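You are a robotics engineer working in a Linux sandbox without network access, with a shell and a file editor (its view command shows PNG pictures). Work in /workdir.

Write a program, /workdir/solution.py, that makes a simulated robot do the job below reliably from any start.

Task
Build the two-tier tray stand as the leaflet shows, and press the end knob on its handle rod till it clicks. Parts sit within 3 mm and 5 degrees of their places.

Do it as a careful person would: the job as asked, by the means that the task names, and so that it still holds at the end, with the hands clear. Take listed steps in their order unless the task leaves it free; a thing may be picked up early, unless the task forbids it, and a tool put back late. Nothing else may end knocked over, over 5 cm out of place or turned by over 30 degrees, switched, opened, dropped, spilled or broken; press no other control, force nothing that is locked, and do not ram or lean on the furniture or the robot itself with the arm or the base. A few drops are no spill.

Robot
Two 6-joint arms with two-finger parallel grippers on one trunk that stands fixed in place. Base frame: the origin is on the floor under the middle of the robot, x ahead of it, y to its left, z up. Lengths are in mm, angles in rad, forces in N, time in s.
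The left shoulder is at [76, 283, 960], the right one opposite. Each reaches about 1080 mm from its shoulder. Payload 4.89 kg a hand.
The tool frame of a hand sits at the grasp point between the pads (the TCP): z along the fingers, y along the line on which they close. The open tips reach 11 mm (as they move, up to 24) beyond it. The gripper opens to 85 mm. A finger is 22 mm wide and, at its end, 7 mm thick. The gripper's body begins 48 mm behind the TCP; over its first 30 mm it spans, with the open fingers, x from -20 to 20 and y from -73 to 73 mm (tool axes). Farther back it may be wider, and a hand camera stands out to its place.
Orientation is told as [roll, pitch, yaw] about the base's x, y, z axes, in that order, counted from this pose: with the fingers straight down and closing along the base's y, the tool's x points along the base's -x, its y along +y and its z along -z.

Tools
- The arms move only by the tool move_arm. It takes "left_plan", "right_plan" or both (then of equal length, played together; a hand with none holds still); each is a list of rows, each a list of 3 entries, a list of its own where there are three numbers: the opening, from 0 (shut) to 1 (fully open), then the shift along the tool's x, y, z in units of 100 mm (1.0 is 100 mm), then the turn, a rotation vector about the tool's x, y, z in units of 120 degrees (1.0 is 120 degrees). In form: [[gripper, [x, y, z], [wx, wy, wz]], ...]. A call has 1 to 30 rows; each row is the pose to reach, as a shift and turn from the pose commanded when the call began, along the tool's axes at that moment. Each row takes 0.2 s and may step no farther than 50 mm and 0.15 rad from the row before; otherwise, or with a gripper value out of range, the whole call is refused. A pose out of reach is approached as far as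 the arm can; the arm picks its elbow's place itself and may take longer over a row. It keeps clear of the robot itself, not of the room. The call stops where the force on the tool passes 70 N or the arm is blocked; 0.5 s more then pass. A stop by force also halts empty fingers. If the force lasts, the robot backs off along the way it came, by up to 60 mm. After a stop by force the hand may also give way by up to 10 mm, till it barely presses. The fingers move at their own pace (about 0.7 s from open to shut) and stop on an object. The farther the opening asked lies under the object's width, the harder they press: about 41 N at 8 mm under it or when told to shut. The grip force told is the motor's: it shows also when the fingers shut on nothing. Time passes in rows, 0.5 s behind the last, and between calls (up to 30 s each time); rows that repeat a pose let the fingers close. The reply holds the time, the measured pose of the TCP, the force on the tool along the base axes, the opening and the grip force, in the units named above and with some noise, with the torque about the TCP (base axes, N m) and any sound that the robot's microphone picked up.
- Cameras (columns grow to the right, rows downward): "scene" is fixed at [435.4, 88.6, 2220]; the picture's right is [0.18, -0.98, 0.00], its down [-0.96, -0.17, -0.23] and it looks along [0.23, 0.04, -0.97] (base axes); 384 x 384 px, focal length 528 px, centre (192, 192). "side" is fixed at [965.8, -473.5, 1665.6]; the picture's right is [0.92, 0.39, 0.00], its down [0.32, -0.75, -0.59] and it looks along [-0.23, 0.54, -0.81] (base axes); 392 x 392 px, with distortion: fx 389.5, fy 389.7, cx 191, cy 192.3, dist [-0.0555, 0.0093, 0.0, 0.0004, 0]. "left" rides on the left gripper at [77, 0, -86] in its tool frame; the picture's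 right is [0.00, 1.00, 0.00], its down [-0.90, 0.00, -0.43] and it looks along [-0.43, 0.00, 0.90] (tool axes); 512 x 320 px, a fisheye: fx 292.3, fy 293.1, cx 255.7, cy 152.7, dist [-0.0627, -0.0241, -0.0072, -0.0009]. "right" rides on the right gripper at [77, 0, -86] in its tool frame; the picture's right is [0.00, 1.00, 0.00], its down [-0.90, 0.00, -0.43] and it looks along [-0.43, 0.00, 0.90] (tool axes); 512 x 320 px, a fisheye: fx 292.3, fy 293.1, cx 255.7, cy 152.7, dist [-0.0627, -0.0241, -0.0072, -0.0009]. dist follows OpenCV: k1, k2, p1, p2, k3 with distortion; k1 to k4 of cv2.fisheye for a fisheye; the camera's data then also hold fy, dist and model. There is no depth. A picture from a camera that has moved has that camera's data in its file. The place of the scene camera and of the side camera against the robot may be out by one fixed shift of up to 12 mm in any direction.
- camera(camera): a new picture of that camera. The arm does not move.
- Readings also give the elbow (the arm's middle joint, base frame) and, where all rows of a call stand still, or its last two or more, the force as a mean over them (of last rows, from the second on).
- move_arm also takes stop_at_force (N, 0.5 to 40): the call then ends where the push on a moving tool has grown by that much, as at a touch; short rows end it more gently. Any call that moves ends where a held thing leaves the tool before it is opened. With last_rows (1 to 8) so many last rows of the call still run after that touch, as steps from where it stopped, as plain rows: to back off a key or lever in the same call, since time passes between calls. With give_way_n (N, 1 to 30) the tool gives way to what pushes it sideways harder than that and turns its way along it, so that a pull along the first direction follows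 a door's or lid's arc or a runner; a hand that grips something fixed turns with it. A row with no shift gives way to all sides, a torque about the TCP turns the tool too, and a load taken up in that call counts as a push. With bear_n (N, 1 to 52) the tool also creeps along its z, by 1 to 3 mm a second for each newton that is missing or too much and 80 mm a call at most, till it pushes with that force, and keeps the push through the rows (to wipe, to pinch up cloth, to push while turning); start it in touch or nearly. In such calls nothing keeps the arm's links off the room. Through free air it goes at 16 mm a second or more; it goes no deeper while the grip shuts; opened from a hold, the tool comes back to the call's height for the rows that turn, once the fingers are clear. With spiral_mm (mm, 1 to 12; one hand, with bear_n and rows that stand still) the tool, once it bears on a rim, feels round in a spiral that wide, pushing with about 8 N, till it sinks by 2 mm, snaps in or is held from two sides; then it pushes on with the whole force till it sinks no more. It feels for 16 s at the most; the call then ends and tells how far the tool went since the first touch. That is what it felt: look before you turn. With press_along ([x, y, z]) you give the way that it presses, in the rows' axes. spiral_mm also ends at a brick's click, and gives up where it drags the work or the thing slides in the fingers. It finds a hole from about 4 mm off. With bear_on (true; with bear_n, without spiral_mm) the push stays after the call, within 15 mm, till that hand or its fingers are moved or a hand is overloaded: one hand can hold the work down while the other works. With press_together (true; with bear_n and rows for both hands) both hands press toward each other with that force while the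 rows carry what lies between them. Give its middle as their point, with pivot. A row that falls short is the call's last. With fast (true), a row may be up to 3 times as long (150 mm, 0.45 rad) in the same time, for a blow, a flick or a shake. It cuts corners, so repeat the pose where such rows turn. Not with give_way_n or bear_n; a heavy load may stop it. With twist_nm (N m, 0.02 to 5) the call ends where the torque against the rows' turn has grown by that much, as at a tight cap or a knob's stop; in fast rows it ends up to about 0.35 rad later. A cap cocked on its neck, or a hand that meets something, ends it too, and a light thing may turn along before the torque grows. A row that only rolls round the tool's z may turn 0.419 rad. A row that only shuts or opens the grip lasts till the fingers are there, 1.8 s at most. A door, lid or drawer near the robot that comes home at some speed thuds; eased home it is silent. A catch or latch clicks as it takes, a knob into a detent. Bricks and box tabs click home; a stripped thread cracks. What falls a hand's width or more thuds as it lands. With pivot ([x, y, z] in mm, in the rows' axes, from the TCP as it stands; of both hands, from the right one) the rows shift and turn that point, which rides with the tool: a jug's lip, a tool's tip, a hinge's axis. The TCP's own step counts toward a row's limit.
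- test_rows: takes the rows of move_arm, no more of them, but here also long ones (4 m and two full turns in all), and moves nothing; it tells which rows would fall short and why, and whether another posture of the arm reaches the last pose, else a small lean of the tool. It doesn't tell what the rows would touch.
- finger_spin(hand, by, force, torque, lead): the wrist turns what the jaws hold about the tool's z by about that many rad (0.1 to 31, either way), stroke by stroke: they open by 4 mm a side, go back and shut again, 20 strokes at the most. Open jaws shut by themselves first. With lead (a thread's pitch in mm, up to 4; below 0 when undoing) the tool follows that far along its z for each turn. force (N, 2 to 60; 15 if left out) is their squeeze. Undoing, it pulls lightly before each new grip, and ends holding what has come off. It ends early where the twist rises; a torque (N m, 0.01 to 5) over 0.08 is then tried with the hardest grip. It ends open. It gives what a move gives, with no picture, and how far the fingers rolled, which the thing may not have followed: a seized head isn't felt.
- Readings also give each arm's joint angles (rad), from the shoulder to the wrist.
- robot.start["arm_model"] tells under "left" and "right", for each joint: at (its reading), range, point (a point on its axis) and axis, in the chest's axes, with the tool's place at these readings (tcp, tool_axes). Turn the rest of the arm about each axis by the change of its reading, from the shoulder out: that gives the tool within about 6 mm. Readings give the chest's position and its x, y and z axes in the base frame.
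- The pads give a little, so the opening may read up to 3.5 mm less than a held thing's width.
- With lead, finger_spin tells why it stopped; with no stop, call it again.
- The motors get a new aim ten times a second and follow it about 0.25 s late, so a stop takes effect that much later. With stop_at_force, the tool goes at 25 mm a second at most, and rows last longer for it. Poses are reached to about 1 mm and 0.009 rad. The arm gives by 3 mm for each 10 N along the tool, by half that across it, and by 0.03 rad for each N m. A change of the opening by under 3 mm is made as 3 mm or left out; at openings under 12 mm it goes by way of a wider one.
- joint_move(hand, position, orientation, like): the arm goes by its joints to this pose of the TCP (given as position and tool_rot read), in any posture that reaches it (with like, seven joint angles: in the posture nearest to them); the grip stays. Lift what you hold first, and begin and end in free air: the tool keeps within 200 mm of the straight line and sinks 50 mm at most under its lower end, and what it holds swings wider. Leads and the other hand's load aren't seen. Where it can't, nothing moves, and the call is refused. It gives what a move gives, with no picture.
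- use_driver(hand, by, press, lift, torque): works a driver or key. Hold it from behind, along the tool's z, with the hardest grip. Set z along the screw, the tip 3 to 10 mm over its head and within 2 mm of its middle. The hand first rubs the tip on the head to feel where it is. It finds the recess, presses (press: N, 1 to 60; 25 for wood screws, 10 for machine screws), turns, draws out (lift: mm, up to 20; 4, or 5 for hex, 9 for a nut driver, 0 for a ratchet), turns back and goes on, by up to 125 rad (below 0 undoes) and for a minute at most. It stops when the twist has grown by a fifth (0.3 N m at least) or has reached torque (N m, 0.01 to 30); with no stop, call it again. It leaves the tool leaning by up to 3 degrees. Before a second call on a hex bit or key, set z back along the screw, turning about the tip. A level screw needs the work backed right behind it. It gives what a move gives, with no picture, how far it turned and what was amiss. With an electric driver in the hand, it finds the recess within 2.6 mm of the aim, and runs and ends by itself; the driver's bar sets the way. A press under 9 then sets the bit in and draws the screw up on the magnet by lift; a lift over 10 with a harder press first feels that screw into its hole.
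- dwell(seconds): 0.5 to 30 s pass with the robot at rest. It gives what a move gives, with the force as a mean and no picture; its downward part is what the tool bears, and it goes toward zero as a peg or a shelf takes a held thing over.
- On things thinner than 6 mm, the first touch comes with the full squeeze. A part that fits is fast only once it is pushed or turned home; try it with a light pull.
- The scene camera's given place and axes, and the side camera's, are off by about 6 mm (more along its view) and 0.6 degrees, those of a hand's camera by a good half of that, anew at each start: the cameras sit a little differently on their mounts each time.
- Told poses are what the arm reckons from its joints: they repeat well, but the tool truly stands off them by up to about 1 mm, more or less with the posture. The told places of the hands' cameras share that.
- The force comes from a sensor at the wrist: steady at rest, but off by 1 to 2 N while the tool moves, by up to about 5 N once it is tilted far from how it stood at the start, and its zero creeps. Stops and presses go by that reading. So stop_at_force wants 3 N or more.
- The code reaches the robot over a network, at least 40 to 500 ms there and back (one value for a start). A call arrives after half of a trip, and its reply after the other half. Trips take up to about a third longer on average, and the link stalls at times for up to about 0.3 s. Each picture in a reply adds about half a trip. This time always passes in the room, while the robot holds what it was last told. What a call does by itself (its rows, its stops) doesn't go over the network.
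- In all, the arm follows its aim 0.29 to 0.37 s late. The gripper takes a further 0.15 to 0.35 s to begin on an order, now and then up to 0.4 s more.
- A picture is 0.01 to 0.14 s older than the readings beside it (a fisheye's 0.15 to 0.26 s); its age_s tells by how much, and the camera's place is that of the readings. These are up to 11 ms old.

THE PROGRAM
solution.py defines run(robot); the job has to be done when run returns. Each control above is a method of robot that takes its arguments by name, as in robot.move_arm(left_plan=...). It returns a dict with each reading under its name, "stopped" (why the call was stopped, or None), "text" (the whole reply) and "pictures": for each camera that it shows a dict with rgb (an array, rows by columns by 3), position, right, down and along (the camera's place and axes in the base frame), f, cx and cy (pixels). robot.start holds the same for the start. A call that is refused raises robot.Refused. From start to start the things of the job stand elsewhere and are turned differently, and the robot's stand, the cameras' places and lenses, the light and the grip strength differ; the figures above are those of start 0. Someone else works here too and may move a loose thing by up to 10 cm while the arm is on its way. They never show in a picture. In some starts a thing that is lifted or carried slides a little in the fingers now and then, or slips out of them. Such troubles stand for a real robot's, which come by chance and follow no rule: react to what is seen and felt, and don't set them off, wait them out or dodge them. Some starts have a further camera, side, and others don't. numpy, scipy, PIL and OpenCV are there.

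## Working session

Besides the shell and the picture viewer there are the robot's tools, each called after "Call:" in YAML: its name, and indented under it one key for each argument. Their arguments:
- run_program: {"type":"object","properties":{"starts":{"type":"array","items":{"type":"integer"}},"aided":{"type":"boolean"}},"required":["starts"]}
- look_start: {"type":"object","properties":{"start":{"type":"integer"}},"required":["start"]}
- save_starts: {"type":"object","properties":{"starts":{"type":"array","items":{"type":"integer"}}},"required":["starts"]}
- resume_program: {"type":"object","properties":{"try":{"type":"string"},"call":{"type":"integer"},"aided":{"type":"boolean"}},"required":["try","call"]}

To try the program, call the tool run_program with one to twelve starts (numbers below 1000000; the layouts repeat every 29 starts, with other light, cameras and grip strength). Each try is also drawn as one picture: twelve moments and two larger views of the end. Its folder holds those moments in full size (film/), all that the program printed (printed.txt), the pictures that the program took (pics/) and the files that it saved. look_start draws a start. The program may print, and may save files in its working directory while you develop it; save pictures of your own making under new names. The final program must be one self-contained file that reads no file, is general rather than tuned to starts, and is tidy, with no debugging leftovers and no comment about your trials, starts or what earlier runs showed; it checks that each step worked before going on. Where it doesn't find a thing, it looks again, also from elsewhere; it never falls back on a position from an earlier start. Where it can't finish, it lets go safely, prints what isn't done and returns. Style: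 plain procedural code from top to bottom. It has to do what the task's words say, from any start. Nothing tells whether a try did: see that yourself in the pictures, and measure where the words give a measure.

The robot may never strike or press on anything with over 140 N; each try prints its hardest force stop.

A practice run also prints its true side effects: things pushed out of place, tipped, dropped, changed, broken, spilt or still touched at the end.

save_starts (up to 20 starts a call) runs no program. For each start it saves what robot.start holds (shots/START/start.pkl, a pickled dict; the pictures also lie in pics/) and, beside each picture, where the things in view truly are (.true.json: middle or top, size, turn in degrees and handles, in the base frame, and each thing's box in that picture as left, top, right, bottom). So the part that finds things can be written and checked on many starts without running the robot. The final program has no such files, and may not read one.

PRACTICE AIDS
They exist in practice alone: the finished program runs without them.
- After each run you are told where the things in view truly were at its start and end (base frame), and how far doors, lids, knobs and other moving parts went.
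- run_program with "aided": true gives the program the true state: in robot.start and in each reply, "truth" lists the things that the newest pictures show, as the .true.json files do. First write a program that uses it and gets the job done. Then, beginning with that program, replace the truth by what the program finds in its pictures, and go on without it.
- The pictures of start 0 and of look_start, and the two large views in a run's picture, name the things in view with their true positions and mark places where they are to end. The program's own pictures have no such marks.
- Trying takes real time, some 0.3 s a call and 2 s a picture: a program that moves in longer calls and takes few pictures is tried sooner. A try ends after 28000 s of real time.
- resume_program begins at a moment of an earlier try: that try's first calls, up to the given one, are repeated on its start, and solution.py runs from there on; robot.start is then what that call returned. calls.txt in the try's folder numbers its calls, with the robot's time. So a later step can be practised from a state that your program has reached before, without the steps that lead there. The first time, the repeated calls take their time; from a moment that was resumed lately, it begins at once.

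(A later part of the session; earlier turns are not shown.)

```bash
cd /workdir && wc -l src/*.py && cat build.py && cat src/p1_base.py src/p2_vision.py
```

```text
   91 src/dev.py
  209 src/p1_base.py
  410 src/p2_vision.py
  229 src/p3_motion.py
  360 src/p4_world.py
  344 src/p5_handling.py
  320 src/p6_steps.py
  112 src/p7_run.py
 2075 total
import sys, pickle, glob, base64, zlib
s=''.join(open(f'/workdir/src/{n}.py').read() for n in ('p1_base','p2_vision','p3_motion','p4_world','p5_handling','p6_steps','p7_run'))
if 'final' in sys.argv: s=''.join(l for l in s.splitlines(True) if not l.rstrip().endswith('# DBG'))
else: s+=open('/workdir/src/dev.py').read()
if 'resume' in sys.argv:
    d=glob.glob(f'/workdir/runs/{sys.argv[2]}*')[0]
    cp=pickle.load(open(d+'/rec.pkl','rb'))['stages'][sys.argv[3]]
    s=s.replace('RESUME = None','RESUME = %r'%base64.b64encode(zlib.compress(pickle.dumps(cp))).decode())
    print(d,'call',cp[0])
if 'drop' in sys.argv: s=s.replace('DROPS = ""','DROPS = %r'%sys.argv[sys.argv.index('drop')+1])
compile(s,'solution.py','exec')
open('/workdir/solution.py','w').write(s)
"""Build the two-tier tray stand and press the end knob on its handle rod.

Lengths are in mm, angles in rad, poses are 4 x 4 matrices in the base frame.
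The stand's frame lies under the middle of the wide tray: x across it, y along it, z up.
"""
import contextlib

import cv2
import numpy as np
from scipy.ndimage import gaussian_filter, gaussian_filter1d, maximum_filter, maximum_filter1d
from scipy.optimize import least_squares
from scipy.spatial import cKDTree
from scipy.spatial.transform import Rotation

# ---------------------------------------------------------------- the kit

TRAY_HEIGHT, TRAY_WALL, TRAY_FLOOR, TRAY_END = 36.0, 9.0, 6.0, 125.0
TRAY_SIDE = {"wide": 85.0, "narrow": 60.0}
SLOT = 130.5                                   # from a tray's middle to the middle of a slot
FOOT, SHOULDER, HOLE, TOP = 32.0, 121.0, 202.0, 221.0   # along an upright, from its lower end
SHAFT, ROD = 285.0, 309.0                      # along the rod, from its tip
KNOB = 23.0
WALL_GAP = 50.0                                # from the table's left edge to the wall
X, Y, Z = np.eye(3)
RANDOM = np.random.default_rng(0)


# ---------------------------------------------------------------- poses

def pose(place=(0, 0, 0), axes=np.eye(3)):
    T = np.eye(4)
    T[:3, :3], T[:3, 3] = axes, place
    return T


def shift(x=0.0, y=0.0, z=0.0):
    return pose((x, y, z))


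def turn(vector):
    return pose(axes=Rotation.from_rotvec(np.asarray(vector, float)).as_matrix())


def turn_of(T):
    return Rotation.from_matrix(T[:3, :3]).as_rotvec()


def inverse(T):
    return pose(-T[:3, :3].T @ T[:3, 3], T[:3, :3].T)


def at(T, points=(0, 0, 0)):
    return np.asarray(points, float) @ T[:3, :3].T + T[:3, 3]


def unit(v):
    v = np.asarray(v, float)
    return v / (np.linalg.norm(v, axis=-1, keepdims=True) + 1e-12)


def heading(v):
    return np.arctan2(v[1], v[0])


def wrap(angle, period=2 * np.pi):
    return (angle + period / 2) % period - period / 2


def swing(a, b):
    """The shortest turn that takes direction a to direction b."""
    axis = np.cross(a, b)
    return turn(unit(axis) * np.arctan2(np.linalg.norm(axis), np.dot(a, b)))


def moved(T, step, pivot):
    """T shifted by step[:3] and turned by step[3:] about a pivot, all in base axes."""
    return pose(pivot + step[:3]) @ turn(step[3:]) @ pose(-pivot) @ T


# ---------------------------------------------------------------- models of the parts

def line_points(a, b, normal_a, normal_b):
    """Points on an edge: place, tangent and the normals of the two faces that meet there."""
    a, b = np.array(a, float), np.array(b, float)
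    count = max(2, int(np.linalg.norm(b - a) / 2.5))
    places = a + np.linspace(1.5, np.linalg.norm(b - a) - 1.5, count)[:, None] * unit(b - a)
    return np.hstack([places, np.tile(np.r_[unit(b - a), normal_a, normal_b], (count, 1))])


def prism_edges(outline, low, high, facing=(-1, 1), hollow=False):
    """Edges of an anticlockwise outline drawn out along z."""
    corners = np.array([(x, y, 0) for x, y in outline], float)
    normals = np.cross(unit(np.roll(corners, -1, 0) - corners), Z) * (-1 if hollow else 1)
    edges = []
    for a, b, n, before in zip(corners, np.roll(corners, -1, 0), normals, np.roll(normals, 1, 0)):
        edges.append(line_points(a + low * Z, b + low * Z, n, facing[0] * Z))
        edges.append(line_points(a + high * Z, b + high * Z, n, facing[1] * Z))
        edges.append(line_points(a + low * Z, a + high * Z, n, before))
    return edges


def ring_points(centre, radius, normal_a, normal_b):
    """Points on a circle about z; the normals are given as (outward, along z)."""
    angles = np.arange(24) * np.pi / 12
    out = np.c_[np.cos(angles), np.sin(angles), 0 * angles]
    normals = [unit(n[0] * out + n[1] * Z) for n in (normal_a, normal_b)]
    return np.hstack([centre + radius * out, np.cross(Z, out)] + normals)


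def rectangle(x, y, middle=0.0):
    return [(x, middle - y), (x, middle + y), (-x, middle + y), (-x, middle - y)]


def tray_model(side):
    half = [(side, -TRAY_END), (side, TRAY_END), (25, TRAY_END), (25, 143.5), (-25, 143.5), (-25, TRAY_END)]
    edges = prism_edges(half + [(-x, -y) for x, y in half], 0, TRAY_HEIGHT)
    inner, end = side - TRAY_WALL, TRAY_END - TRAY_WALL
    edges += prism_edges(rectangle(inner, end), TRAY_FLOOR, TRAY_HEIGHT, (1, 1), hollow=True)[1::3]
    boxes = [((-side, -TRAY_END, 0), (side, TRAY_END, TRAY_FLOOR))]
    for s in (-1, 1):
        rims = prism_edges(rectangle(15.5, 5.5, s * SLOT), 0, TRAY_HEIGHT, hollow=True)
        edges += rims[0::3] + rims[1::3]
        boxes += [((s * inner, -TRAY_END, 0), (s * side, TRAY_END, TRAY_HEIGHT)),
                  ((-side, s * end, 0), (side, s * TRAY_END, TRAY_HEIGHT)),
                  ((-25, s * TRAY_END, 0), (25, s * 143.5, TRAY_HEIGHT))]
    return dict(edges=edges, boxes=boxes, barrels=[], middle=np.array([0, 0, TRAY_HEIGHT / 2]))


def upright_model():
    half = [(15, 2), (15, FOOT), (23, FOOT), (23, SHOULDER), (15, SHOULDER), (15, TOP - 2)]
    edges = prism_edges(half + [(-x, y) for x, y in half[::-1]], -5, 5)
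    edges += [ring_points(np.array([0, HOLE, 5 * s]), 6.4, (-1, 0), (0, s)) for s in (-1, 1)]
    stood_up = np.kron(np.eye(4), turn(X * np.pi / 2)[:3, :3].T)
    ends = prism_edges(rectangle(13, 3), 0, TOP)
    return dict(edges=[e @ stood_up for e in edges] + ends[0::3] + ends[1::3], barrels=[], middle=TOP / 2 * Z,
                boxes=[((-15, -5, 2), (15, 5, TOP - 2)), ((-23, -5, FOOT), (23, 5, SHOULDER))])


def turned_model(profile):
    """A part turned about z, from its profile of (height, radius)."""
    steps = np.diff(np.array(profile, float), axis=0)
    normals = [(0, -1)] + [(dz, -dr) for dz, dr in steps] + [(0, 1)]
    edges = [ring_points(z * Z, r, normals[i], normals[i + 1]) for i, (z, r) in enumerate(profile)]
    barrels = [(a[0], b[0], a[1]) for a, b in zip(profile, profile[1:]) if a[1] == b[1]]
    return dict(edges=edges, barrels=barrels, middle=profile[-1][0] / 2 * Z,
                boxes=[((-r, -r, low), (r, r, high)) for low, high, r in barrels])


MODELS = {
    "wide": tray_model(TRAY_SIDE["wide"]),
    "narrow": tray_model(TRAY_SIDE["narrow"]),
    "upright": upright_model(),
    "rod": turned_model([(0, 4.0), (2, 5.85), (SHAFT, 5.85), (SHAFT, 9), (SHAFT + 4, 13), (ROD - 4, 13), (ROD, 9)]),
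    "knob": turned_model([(0, 6.5), (3, 13), (KNOB - 4, 13), (KNOB, 9)]),
}

SEATS = {
    "wide": np.eye(4),
    "left upright": shift(0, SLOT, TRAY_HEIGHT - FOOT),
    "right upright": shift(0, -SLOT, TRAY_HEIGHT - FOOT),
    "narrow": shift(z=TRAY_HEIGHT - FOOT + SHOULDER),
    "rod": shift(0, SLOT + 5 - SHAFT, TRAY_HEIGHT - FOOT + HOLE) @ swing(Z, Y),
    "knob": shift(0, -SLOT - 8, TRAY_HEIGHT - FOOT + HOLE) @ swing(Z, -Y),
}


def kind_of(name):
    return name.split()[-1]


def stand_model(names):
    """The trays and uprights among these parts as one body, each at its seat."""
    edges, boxes = [], []
    for name in names:
        model, place = MODELS[kind_of(name)], at(SEATS[name])
        if not model["barrels"]:
            edges += [e + np.r_[place, np.zeros(9)] for e in model["edges"]]
            boxes += [np.array(box) + place for box in model["boxes"]]
    return dict(edges=edges, boxes=boxes, barrels=[], middle=MODELS["wide"]["middle"])


def finger_reach(opening):
    """How far the finger tips reach beyond the TCP."""
    return np.sqrt(57.0 ** 2 - (opening / 2 - 5) ** 2) - 33.0


def hand_boxes(opening):
    """The gripper and its wrist in the tool frame."""
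    half, tip = opening / 2, finger_reach(opening)
    boxes = [((-20, -half - 31, -78), (20, half + 31, -48)), ((-39, -45, -170), (39, 45, -70)),
             ((-50, -50, -290), (50, 50, -170))]
    for s in (-1, 1):
        boxes += [((-11, s * half, tip - 38), (11, s * (half + 8), tip)),
                  ((-14, s * half, tip - 52), (14, s * (half + 17), tip - 22)),
                  ((-20, s * half, -60), (20, s * (half + 31), tip - 42))]
    return boxes


def box_points(boxes, step=np.inf):
    """Points all through the boxes, about a step apart; their corners alone without a step."""
    return np.vstack([np.stack(np.meshgrid(*[np.linspace(a, b, 2 + int(abs(b - a) / step)) for a, b in zip(*box)]), -1).reshape(-1, 3)
                      for box in boxes])


def body(kind, T):
    return at(T, box_points(MODELS[kind]["boxes"], 9))


HAND_CORNERS = box_points(hand_boxes(85))


# ---------------------------------------------------------------- pictures

def project(view, points):
    """Pixels of base-frame points; those that the camera cannot see land far outside the picture."""
    lens = view["lens"]
    x, y, z = np.moveaxis(at(inverse(view["T"]), points), -1, 0)
    k = lens.get("dist", np.zeros(5))
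    off_axis = np.hypot(x, y) + 1e-9
    angle = np.arctan2(off_axis, z)
    if lens.get("model") == "fisheye":
        a2, limit = angle ** 2, 1.02
        scale = angle * (1 + a2 * (k[0] + a2 * (k[1] + a2 * (k[2] + a2 * k[3])))) / off_axis
    else:
        r2, limit = np.tan(angle) ** 2, 0.8
        scale = (1 + r2 * (k[0] + r2 * k[1])) / np.maximum(z, 1e-6)
    pixels = np.stack([lens["f"] * x * scale + lens["cx"], lens.get("fy", lens["f"]) * y * scale + lens["cy"]], -1)
    return np.where((angle < limit)[..., None], pixels, -1000.0)


def in_picture(view, pixels, margin=4):
    rows, columns = view["rgb"].shape[:2]
    return np.all((pixels > margin) & (pixels < np.array([columns, rows]) - 1 - margin), -1)


def read_pixels(image, pixels):
    return cv2.remap(image, pixels.astype(np.float32), None, cv2.INTER_LINEAR, borderMode=cv2.BORDER_REPLICATE)


def make_view(picture, mount, hands, tint=None):
    """A picture with its camera, the hands that hide things in it, and its maps of wood and table."""
    rgb = picture["rgb"].astype(np.float32)
    smooth = cv2.GaussianBlur(rgb, (0, 0), 0.7)
    red, green, blue = np.moveaxis(np.log(smooth + 6), -1, 0)
    lit = smooth[..., 1] > 50
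    if tint is None:
        greenish = lit & (blue < green) & (smooth[..., 1] < 240)
        table = greenish & (red - green < np.percentile((red - green)[greenish], 30))
        tint = np.float32([np.median((red - green)[table]), np.median((red - blue)[table])])
    redder, warmer = red - green - tint[0], red - blue - tint[1]
    glare = np.clip((smooth[..., 0] - 235) / 15, 0, 1)
    wood = np.clip((warmer - 0.2 + 0.14 * glare) / (0.14 - 0.08 * glare), 0, 1)
    table = np.clip((0.12 - redder) / 0.06, 0, 1) * lit * (1 - glare)
    warm = np.clip((warmer - 0.03 + 0.05 * glare) / 0.07, 0, 1) * (1 - table)
    around = cv2.blur(table * green, (121, 121)) + 0.01 * np.median(green[table > 0.5])
    pale = wood * np.clip((green - around / (cv2.blur(table, (121, 121)) + 0.01) + 0.1) / 0.2, 0, 1)
    axes = np.column_stack([picture[name] for name in ("right", "down", "along")])
    told = pose(picture["position"], Rotation.from_matrix(axes).as_matrix())
    return dict(rgb=rgb, wood=wood, warm=warm, pale=pale, table=table, tint=tint, T=told @ mount, hands=hands,
                lens={k: v for k, v in picture.items() if k != "rgb"})


def crosses_boxes(T, boxes, points, eye, margin):
    """Which sight lines from the points to the eye pass through boxes given in the frame T."""
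    back = inverse(T)
    start = at(back, points)
    way = at(back, eye) - start + 1e-9
    hit = np.zeros(len(points), bool)
    for corners in boxes:
        a = (np.min(corners, 0) - margin - start) / way
        b = (np.max(corners, 0) + margin - start) / way
        hit |= np.maximum(np.minimum(a, b).max(1), 0) < np.minimum(np.maximum(a, b).min(1), 1)
    return hit


def crosses_barrels(T, barrels, points, eye):
    back = inverse(T)
    start = at(back, points)
    way = at(back, eye) - start + 1e-9
    hit = np.zeros(len(points), bool)
    for low, high, radius in barrels:
        a, b = (low + 0.1 - start[:, 2]) / way[:, 2], (high - 0.1 - start[:, 2]) / way[:, 2]
        first, last = np.maximum(np.minimum(a, b), 0), np.minimum(np.maximum(a, b), 1)
        nearest = np.clip(-(start[:, :2] * way[:, :2]).sum(1) / (way[:, :2] ** 2).sum(1), first, last)
        hit |= (first < last) & (np.linalg.norm(start[:, :2] + nearest[:, None] * way[:, :2], axis=1) < radius - 0.15)
    return hit


def hidden(view, points, parts):
    eye = at(view["T"])
    hit = np.zeros(len(points), bool)
    for T, opening in view["hands"]:
        hit |= crosses_boxes(T, hand_boxes(opening), points, eye, 2.5)
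    for part in parts:
        model = MODELS[part["kind"]]
        if model["barrels"]:
            hit |= crosses_barrels(part["T"], model["barrels"], points, eye)
        else:
            hit |= crosses_boxes(part["T"], model["boxes"], points, eye, -0.05)
    return hit


# ---------------------------------------------------------------- fitting models to edges

def make_part(kind, T, spread, twist, pivot=None):
    """A part believed to be at T, within spread (mm) and twist (rad) about the pivot, along base axes."""
    return dict(kind=kind, T=T, guess=T, sigma=np.r_[np.ones(3) * spread, np.ones(3) * twist],
                pivot=MODELS[kind]["middle"] if pivot is None else at(inverse(T), pivot), score=0.0, seen=0)


def middle(part):
    return at(part["T"], MODELS[part["kind"]]["middle"])


def convincing(part, ease=0.0):
    seen, score = {"knob": (12, 0.56), "rod": (30, 0.66), "upright": (40, 0.62), "stand": (80, 0.55)}.get(part["kind"], (80, 0.66))
    return part["seen"] > seen and part["score"] > score - ease


def evidence(part):
    """How much more of the part's edges the pictures bear out than they deny."""
    return part["seen"] * (part["score"] - 0.5)


def visible_edges(view, part, parts):
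    """The part's edge points that show in the view, with their pixels and normals in the picture."""
    model, T = MODELS[part["kind"]], part["T"]
    eye = at(inverse(T), at(view["T"]))
    edges = list(model["edges"])
    for low, high, radius in model["barrels"]:
        aside = np.arccos(min(radius / (np.hypot(eye[0], eye[1]) + 1e-9), 1))
< truncated lines 354-381 >
...m(read_pixels(view["rgb"], across + s * sideways) for s in (-1.2, 0, 1.2)) / 3
    step = offsets[1] - offsets[0]
    change = np.linalg.norm(gaussian_filter1d(colour, 0.7 / step, axis=1, order=1, mode="nearest"), axis=2) / step
    wood = read_pixels(view["warm"], across - 2 * normal)
    wood = np.where(edges["outline"][:, None], wood, np.minimum(wood, read_pixels(view["warm"], across + 2 * normal)))
    level = gaussian_filter1d(colour.mean(2), 2 / step, axis=1, mode="nearest") + 40
    return change, (0.1 + 0.9 * wood) * change / (change + 0.07 * level)


def lever(edges, pivot):
    """Pixels that each edge point moves for a shift and a turn about the pivot."""
    return np.hstack([edges["gain"], np.cross(edges["points"] - pivot, edges["gain"])])


def search_pose(part, views, parts):
    """Move the part to the pose within its spread whose edges match the pictures best."""
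    pivot = at(part["T"], part["pivot"])
    offsets = np.arange(-60.0, 61)
    levers, strengths = [], []
    for view in views:
        edges = visible_edges(view, part, parts)
        if len(edges["line"]):
            weight = edges["weight"] * np.where(edges["outline"], 1.0, 0.6) / np.bincount(edges["line"])[edges["line"]] ** 0.3
            levers.append(lever(edges, pivot))
            strengths.append(edge_strength(view, edges, offsets)[1] ** 2 * weight[:, None])
    if not levers:
        return
    some = RANDOM.permutation(sum(map(len, levers)))[:500]
    levers, strengths = np.vstack(levers)[some], np.vstack(strengths)[some]
    strengths[:, [0, -1]] = 0
    steps = RANDOM.normal(size=(2500, 6)) * part["sigma"]
    for blur in (3.0, 2.5, 2.0, 1.5, 1.0, 1.0, 0.7, 0.7):
        wide = gaussian_filter1d(maximum_filter1d(strengths, 2 * int(blur / 1.5) + 1, axis=1), blur, axis=1)
        index = np.clip(steps @ levers.T + 60.5, 0, 120).astype(int)
        score = wide[np.arange(len(levers)), index].sum(1) * (1 - 0.004 * ((steps / part["sigma"]) ** 2).sum(1))
        best = steps[np.argsort(-score)[:40]]
        a, b, c = RANDOM.integers(40, size=(3, 900))
        steps = np.vstack([best, best[a] + 0.6 * (best[b] - best[c]) + RANDOM.normal(size=(900, 6)) * part["sigma"] * 0.02 * blur])
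    part["T"] = moved(part["T"], best[0], pivot)


def match_edges(view, parts, reach, screens=()):
    """For each part its visible edge points, each with the offset to the edge found and a weight."""
    found = [visible_edges(view, part, [*parts, *screens]) for part in parts]
    pixels, normal = (np.vstack([e[name] for e in found]) for name in ("pixels", "normal"))
    line = np.concatenate([e["line"] + 1000 * i for i, e in enumerate(found)])
    a, b = cKDTree(pixels).query_pairs(5.5, output_type="ndarray").T
    near = (line[a] != line[b]) & (np.abs((normal[a] * normal[b]).sum(1)) > 0.85)
    near &= np.abs(((pixels[a] - pixels[b]) * normal[a]).sum(1)) < 3.5
    crowded = np.zeros(len(line), bool)
    crowded[a[near]] = crowded[b[near]] = True
    offsets = np.arange(-8, 8.1, 0.5)
    for edges, close in zip(found, np.split(crowded, np.cumsum([len(e["line"]) for e in found])[:-1])):
        edges["offset"] = edges["strength"] = np.zeros(len(close))
        if len(close):
            change, strength = edge_strength(view, edges, offsets)
            peak = (change[:, 1:-1] >= change[:, :-2]) & (change[:, 1:-1] > change[:, 2:])
            merit = peak * strength[:, 1:-1] ** 2 * np.exp(-0.5 * (offsets[1:-1] / reach) ** 2)
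            rows, i = np.arange(len(close)), merit.argmax(1) + 1
            left, middle, right = change[rows, i - 1], change[rows, i], change[rows, i + 1]
            edges["offset"] = offsets[i] + np.clip(0.25 * (right - left) / (2 * middle - left - right + 1e-6), -0.5, 0.5)
            edges["strength"] = strength[rows, i] * (merit.max(1) > 0)
        edges["trust"] = edges["weight"] * edges["strength"] ** 2 * np.where(close, 0.25 * edges["outline"], 1.0)
    return found


def refine(parts, views, slack=(0.5, 0.002), mount_slack=(1e-3, 1e-6), reaches=(3.0, 2.0, 1.5, 1.2), screens=()):
    """Fit the parts and the cameras to the edges together.

    Each camera may be off by slack (mm, rad), all alike by mount_slack; that common part is returned.
    """
    first_view = 6 * len(parts)
    size = first_view + 6 * len(views) + 6
    sigma = np.concatenate([p["sigma"] for p in parts] + [np.repeat(slack, 3)] * len(views) + [np.repeat(mount_slack, 3)])
    state = np.zeros(size)
    for i, p in enumerate(parts):
        state[6 * i:6 * i + 6] = np.r_[at(p["T"], p["pivot"]) - at(p["guess"], p["pivot"]), turn_of(p["T"] @ inverse(p["guess"]))]
    for reach in reaches:
        blocks, errors, trusts, owners, marks = [], [], [], [], []
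        for j, view in enumerate(views):
            own = first_view + 6 * j
            step = state[own:own + 6] + state[-6:]
            view = dict(view, T=view["T"] @ pose(step[:3]) @ turn(step[3:]))
            for i, edges in enumerate(match_edges(view, parts, reach, screens)):
                block = np.zeros((len(edges["line"]), size))
                block[:, 6 * i:6 * i + 6] = lever(edges, at(parts[i]["T"], parts[i]["pivot"]))
                block[:, own:own + 6] = block[:, -6:] = -lever(edges, at(view["T"])) @ np.kron(np.eye(2), view["T"][:3, :3])
                blocks.append(block)
                errors.append(edges["offset"])
                trusts.append(edges["trust"])
                owners.append(np.full(len(block), i))
                marks.append(np.c_[edges["weight"] * np.where(edges["outline"], 1.0, 0.3), edges["strength"]])
        A, error, trust, owner, mark = map(np.concatenate, (blocks, errors, trusts, owners, marks))
        step = np.zeros(size)
        for scale in (reach, reach * 0.7, reach * 0.5, reach * 0.4):
            weight = 4 * trust / (1 + ((error - A @ step) / scale) ** 2) ** 2
            step = np.linalg.solve(A.T @ (A * weight[:, None]) + np.diag(sigma ** -2), A.T @ (weight * error) - state / sigma ** 2)
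        state += step
        for i, p in enumerate(parts):
            p["T"] = moved(p["T"], step[6 * i:6 * i + 6], at(p["T"], p["pivot"]))
    agrees = (np.abs(error - A @ step) < 1.1) & (mark[:, 1] > 0.3)
    for i, p in enumerate(parts):
        p["seen"] = mark[owner == i, 0].sum()
        p["score"] = (mark[:, 0] * agrees)[owner == i].sum() / (p["seen"] + 5)
    return pose(state[-6:-3]) @ turn(state[-3:])


def fit(parts, views, search=True, **options):
    """Search for each part whose place is loosely known, then refine them all together."""
    for part in parts:
        others = [p for p in parts if p is not part] + list(options.get("screens", ()))
        loose = max(part["sigma"][:3].max() / 1.2, part["sigma"][3:].max() / 0.02)
        if search and loose > 1:
            trials = [dict(part) for _ in range(4 if loose > 3 else 2)]
            for trial in trials[1:]:
                search_pose(trial, views, others + [trial])
            for trial in trials:
                refine([trial], views, slack=(0.8, 0.003), reaches=(2.5, 1.5), screens=others)
            part["T"] = max(trials, key=lambda p: p["score"] * (p["seen"] + 5) ** 0.3)["T"]
    return refine(parts, views, **options)


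# ---------------------------------------------------------------- searching among many poses

def direction_of(normal):
    return np.round(np.arctan2(normal[..., 1], normal[..., 0]) * 8 / np.pi).astype(int) % 8


def edge_maps(view, known):
    """For each of eight directions, a map of the edges of wood that the known parts leave unexplained."""
    smooth = cv2.GaussianBlur(view["rgb"], (0, 0), 0.8)
    down, right = np.gradient(smooth, axis=(0, 1))
    change = np.array([np.linalg.norm(right * np.cos(a) + down * np.sin(a), axis=2) for a in np.arange(8) * np.pi / 8])
    change = np.maximum(change - np.roll(change, 4, 0), 0)
    strength = (change / (change + 0.05 * (smooth.mean(2) + 40))) ** 2 * maximum_filter(view["warm"], 5)
    explained = np.zeros(strength.shape, bool)
    for part in known:
        edges = visible_edges(view, part, known)
        columns, rows = np.round(edges["pixels"]).astype(int).T
        explained[direction_of(edges["normal"]), rows, columns] = True
    strength[maximum_filter(explained, (3, 5, 5), mode="wrap")] = 0
    return gaussian_filter(maximum_filter(strength, (1, 3, 3)), (0, 1.2, 1.2))


def rate(kind, poses, view, maps):
    """For each of many poses, how well the part's edges would fall on those in the maps."""
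    if len(poses) > 10000:
        return np.concatenate([rate(kind, half, view, maps) for half in np.array_split(poses, 2)])
    edges = np.vstack(MODELS[kind]["edges"])
    place, tangent, normal_a, normal_b = np.hsplit(edges[::len(edges) // 60 + 1], 4)
    axes, origin = poses[:, :3, :3], poses[:, None, :3, 3]
    eye = (at(view["T"]) - origin) @ axes
    facing_a, facing_b = (eye[:, 0] @ n.T > (place * n).sum(1) for n in (normal_a, normal_b))
    weight, place = np.where(facing_a != facing_b, 1, 0.3 * facing_a), place + 0 * eye
    for low, high, radius in MODELS[kind]["barrels"]:
        stations = np.linspace(low + 2, high - 2, 3 + int((high - low) / 15))[:, None] * Z
        sides = np.hstack([stations + s * radius * unit(np.cross(Z, eye)) for s in (-1, 1)])
        place, weight = np.hstack([place, sides]), np.hstack([weight, np.full(sides.shape[:2], 2.0)])
        tangent = np.vstack([tangent, np.tile(Z, (sides.shape[1], 1))])
    pixels, further = (project(view, p @ axes.transpose(0, 2, 1) + origin) for p in (place, place + tangent))
    seen = in_picture(view, pixels)
    columns, rows = np.moveaxis(np.round(pixels).astype(int) * seen[..., None], -1, 0)
    return (maps[(direction_of(further - pixels) + 4) % 8, rows, columns] * seen * weight).sum(1) / weight.sum(1)


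def leaders(kind, poses, scores, count):
    """The best poses, no two of them nearly alike."""
    poses = poses[np.argsort(-scores)[:count * 40]]
    centres = poses[:, :3, :3] @ MODELS[kind]["middle"] + poses[:, :3, 3]
    likeness = np.c_[centres / 20, 3 * poses[:, :3, 2], 3 * np.abs(poses[:, :2, 0]) * (not MODELS[kind]["barrels"])]
    return poses[np.sort(np.unique(np.round(likeness), axis=0, return_index=True)[1])[:count]]


def scattered(T, pivots, steps):
    """Like moved, for many steps at once."""
    change = np.tile(np.eye(4), (len(steps), 1, 1))
    change[:, :3, :3] = Rotation.from_rotvec(steps[:, 3:]).as_matrix()
    change[:, :3, 3] = pivots + steps[:, :3] - (change[:, :3, :3] @ pivots[..., None])[..., 0]
    return change @ T


def best_fits(kind, poses, views, known):
    """Start from many poses, improve the most promising, and return their fits to the views, best first.

    The first view sorts the poses out; they are then varied most in the ways that it shows least.
    """
    maps = [edge_maps(view, known) for view in views]
    poses = leaders(kind, poses, rate(kind, poses, views[0], maps[0]), 300)
    for scale, count in ((1.0, 150), (0.7, 60), (0.45, 20), (0.25, 8)):
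        poses = np.repeat(poses, 30000 // len(poses) // 2, 0)
        centres = poses[:, :3, :3] @ MODELS[kind]["middle"] + poses[:, :3, 3]
        sight = unit(centres - at(views[0]["T"]))
        noise = RANDOM.normal(size=(len(poses), 6)) * scale * RANDOM.random((len(poses), 1)) ** 0.5
        depth, roll = ((n * sight).sum(1, keepdims=True) * sight for n in np.hsplit(noise, 2))
        poses = scattered(poses, centres, np.c_[3 * noise[:, :3] + 12 * depth, 0.22 * noise[:, 3:] - 0.19 * roll])
        poses = leaders(kind, poses, sum(rate(kind, poses, *pair) for pair in zip(views, maps)), count)
    parts = [make_part(kind, T, 2.5, 0.1 if kind == "knob" else 0.03) for T in poses]
    for part in parts:
        fit([part], views, screens=known)
        note("  tried", kind, middle(part), part["T"][:3, 2], part["score"], part["seen"])  # DBG
    return sorted(parts, key=lambda part: -evidence(part))


# ---------------------------------------------------------------- finding parts on the table

CELL = 3.0
GRID = np.stack(np.meshgrid(np.arange(450, 1250, CELL), np.arange(-700, 900, CELL), indexing="ij"), -1)


def top_map(view, image, height, screens=()):
    """The image laid on the grid at a height, and which cells are in sight."""
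    points = np.dstack([GRID, np.full(GRID.shape[:2], height)])
    pixels = project(view, points)
    known = in_picture(view, pixels, 1)
    known[known] = ~hidden(view, points[known], screens)
    return read_pixels(image, pixels) * known, known


def wood_map(views, kind, heights, screens):
    """Seen from above: 1 where the views show wood at these heights, -1 where one shows the table."""
    total, count = np.zeros((2,) + GRID.shape[:2], np.float32)
    for view in views:
        if kind in ("upright", "rod"):
            image = view["pale"] - np.maximum(view["table"], view["wood"] - view["pale"])
        else:
            image = view["wood"] - view["table"]
        for height in heights:
            seen, known = top_map(view, image, height, screens)
            weight = known * np.where(seen < 0, 2, 1) / np.linalg.norm(GRID - at(view["T"])[:2], axis=-1).clip(250) ** 2
            total += seen * weight
            count += weight
    return total / (count + 1e-12)


def footprint(kind, T):
    """A template of the part at T seen from above: positive on it, negative in a band round it."""
    model = MODELS[kind]
    half = int(np.linalg.norm(model["middle"] * 2) / 2 / CELL) + 12 if kind not in TRAY_SIDE else 58
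    inside = np.zeros((2 * half + 1, 2 * half + 1), np.uint8)
    for box in model["boxes"]:
        cells = (at(T, box_points([box])) - at(T, model["middle"]))[:, 1::-1] / CELL + half
        cv2.fillConvexPoly(inside, cv2.convexHull(np.round(cells * 16).astype(np.int32)), 1, shift=4)
    inside = cv2.erode(inside, np.ones((2, 2), np.uint8))
    band = (cv2.distanceTransform(1 - inside, cv2.DIST_L2, 3) < 4.5) & (inside == 0)
    return (0.5 * inside / inside.sum() - 0.5 * band / band.sum()).astype(np.float32)


def candidates(views, kind, lying, count, screens):
    """The best places for a part that rests like the pose lying, turned any way about the vertical."""
    model = MODELS[kind]
    middle = at(lying, model["middle"])
    seen = wood_map(views, kind, middle[2] + np.array((-18, 18) if kind in TRAY_SIDE else (0,)), screens)
    degrees = [0] if kind == "knob" else range(0, 180 if kind in TRAY_SIDE else 360, 4)
    poses = [turn(Z * np.radians(d)) @ pose(-middle) @ lying for d in degrees]
    scores = np.array([cv2.filter2D(seen, -1, footprint(kind, T), borderType=cv2.BORDER_CONSTANT) for T in poses])
    best, found = scores.max(0), []
    while len(found) < count and best.max() > 0.4:
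        i, j = np.unravel_index(best.argmax(), best.shape)
        found.append((best[i, j], shift(*GRID[i, j], middle[2]) @ poses[scores[:, i, j].argmax()]))
        best[np.linalg.norm(GRID - GRID[i, j], axis=-1) < (30 if kind == "knob" else 70)] = 0
    return found
```

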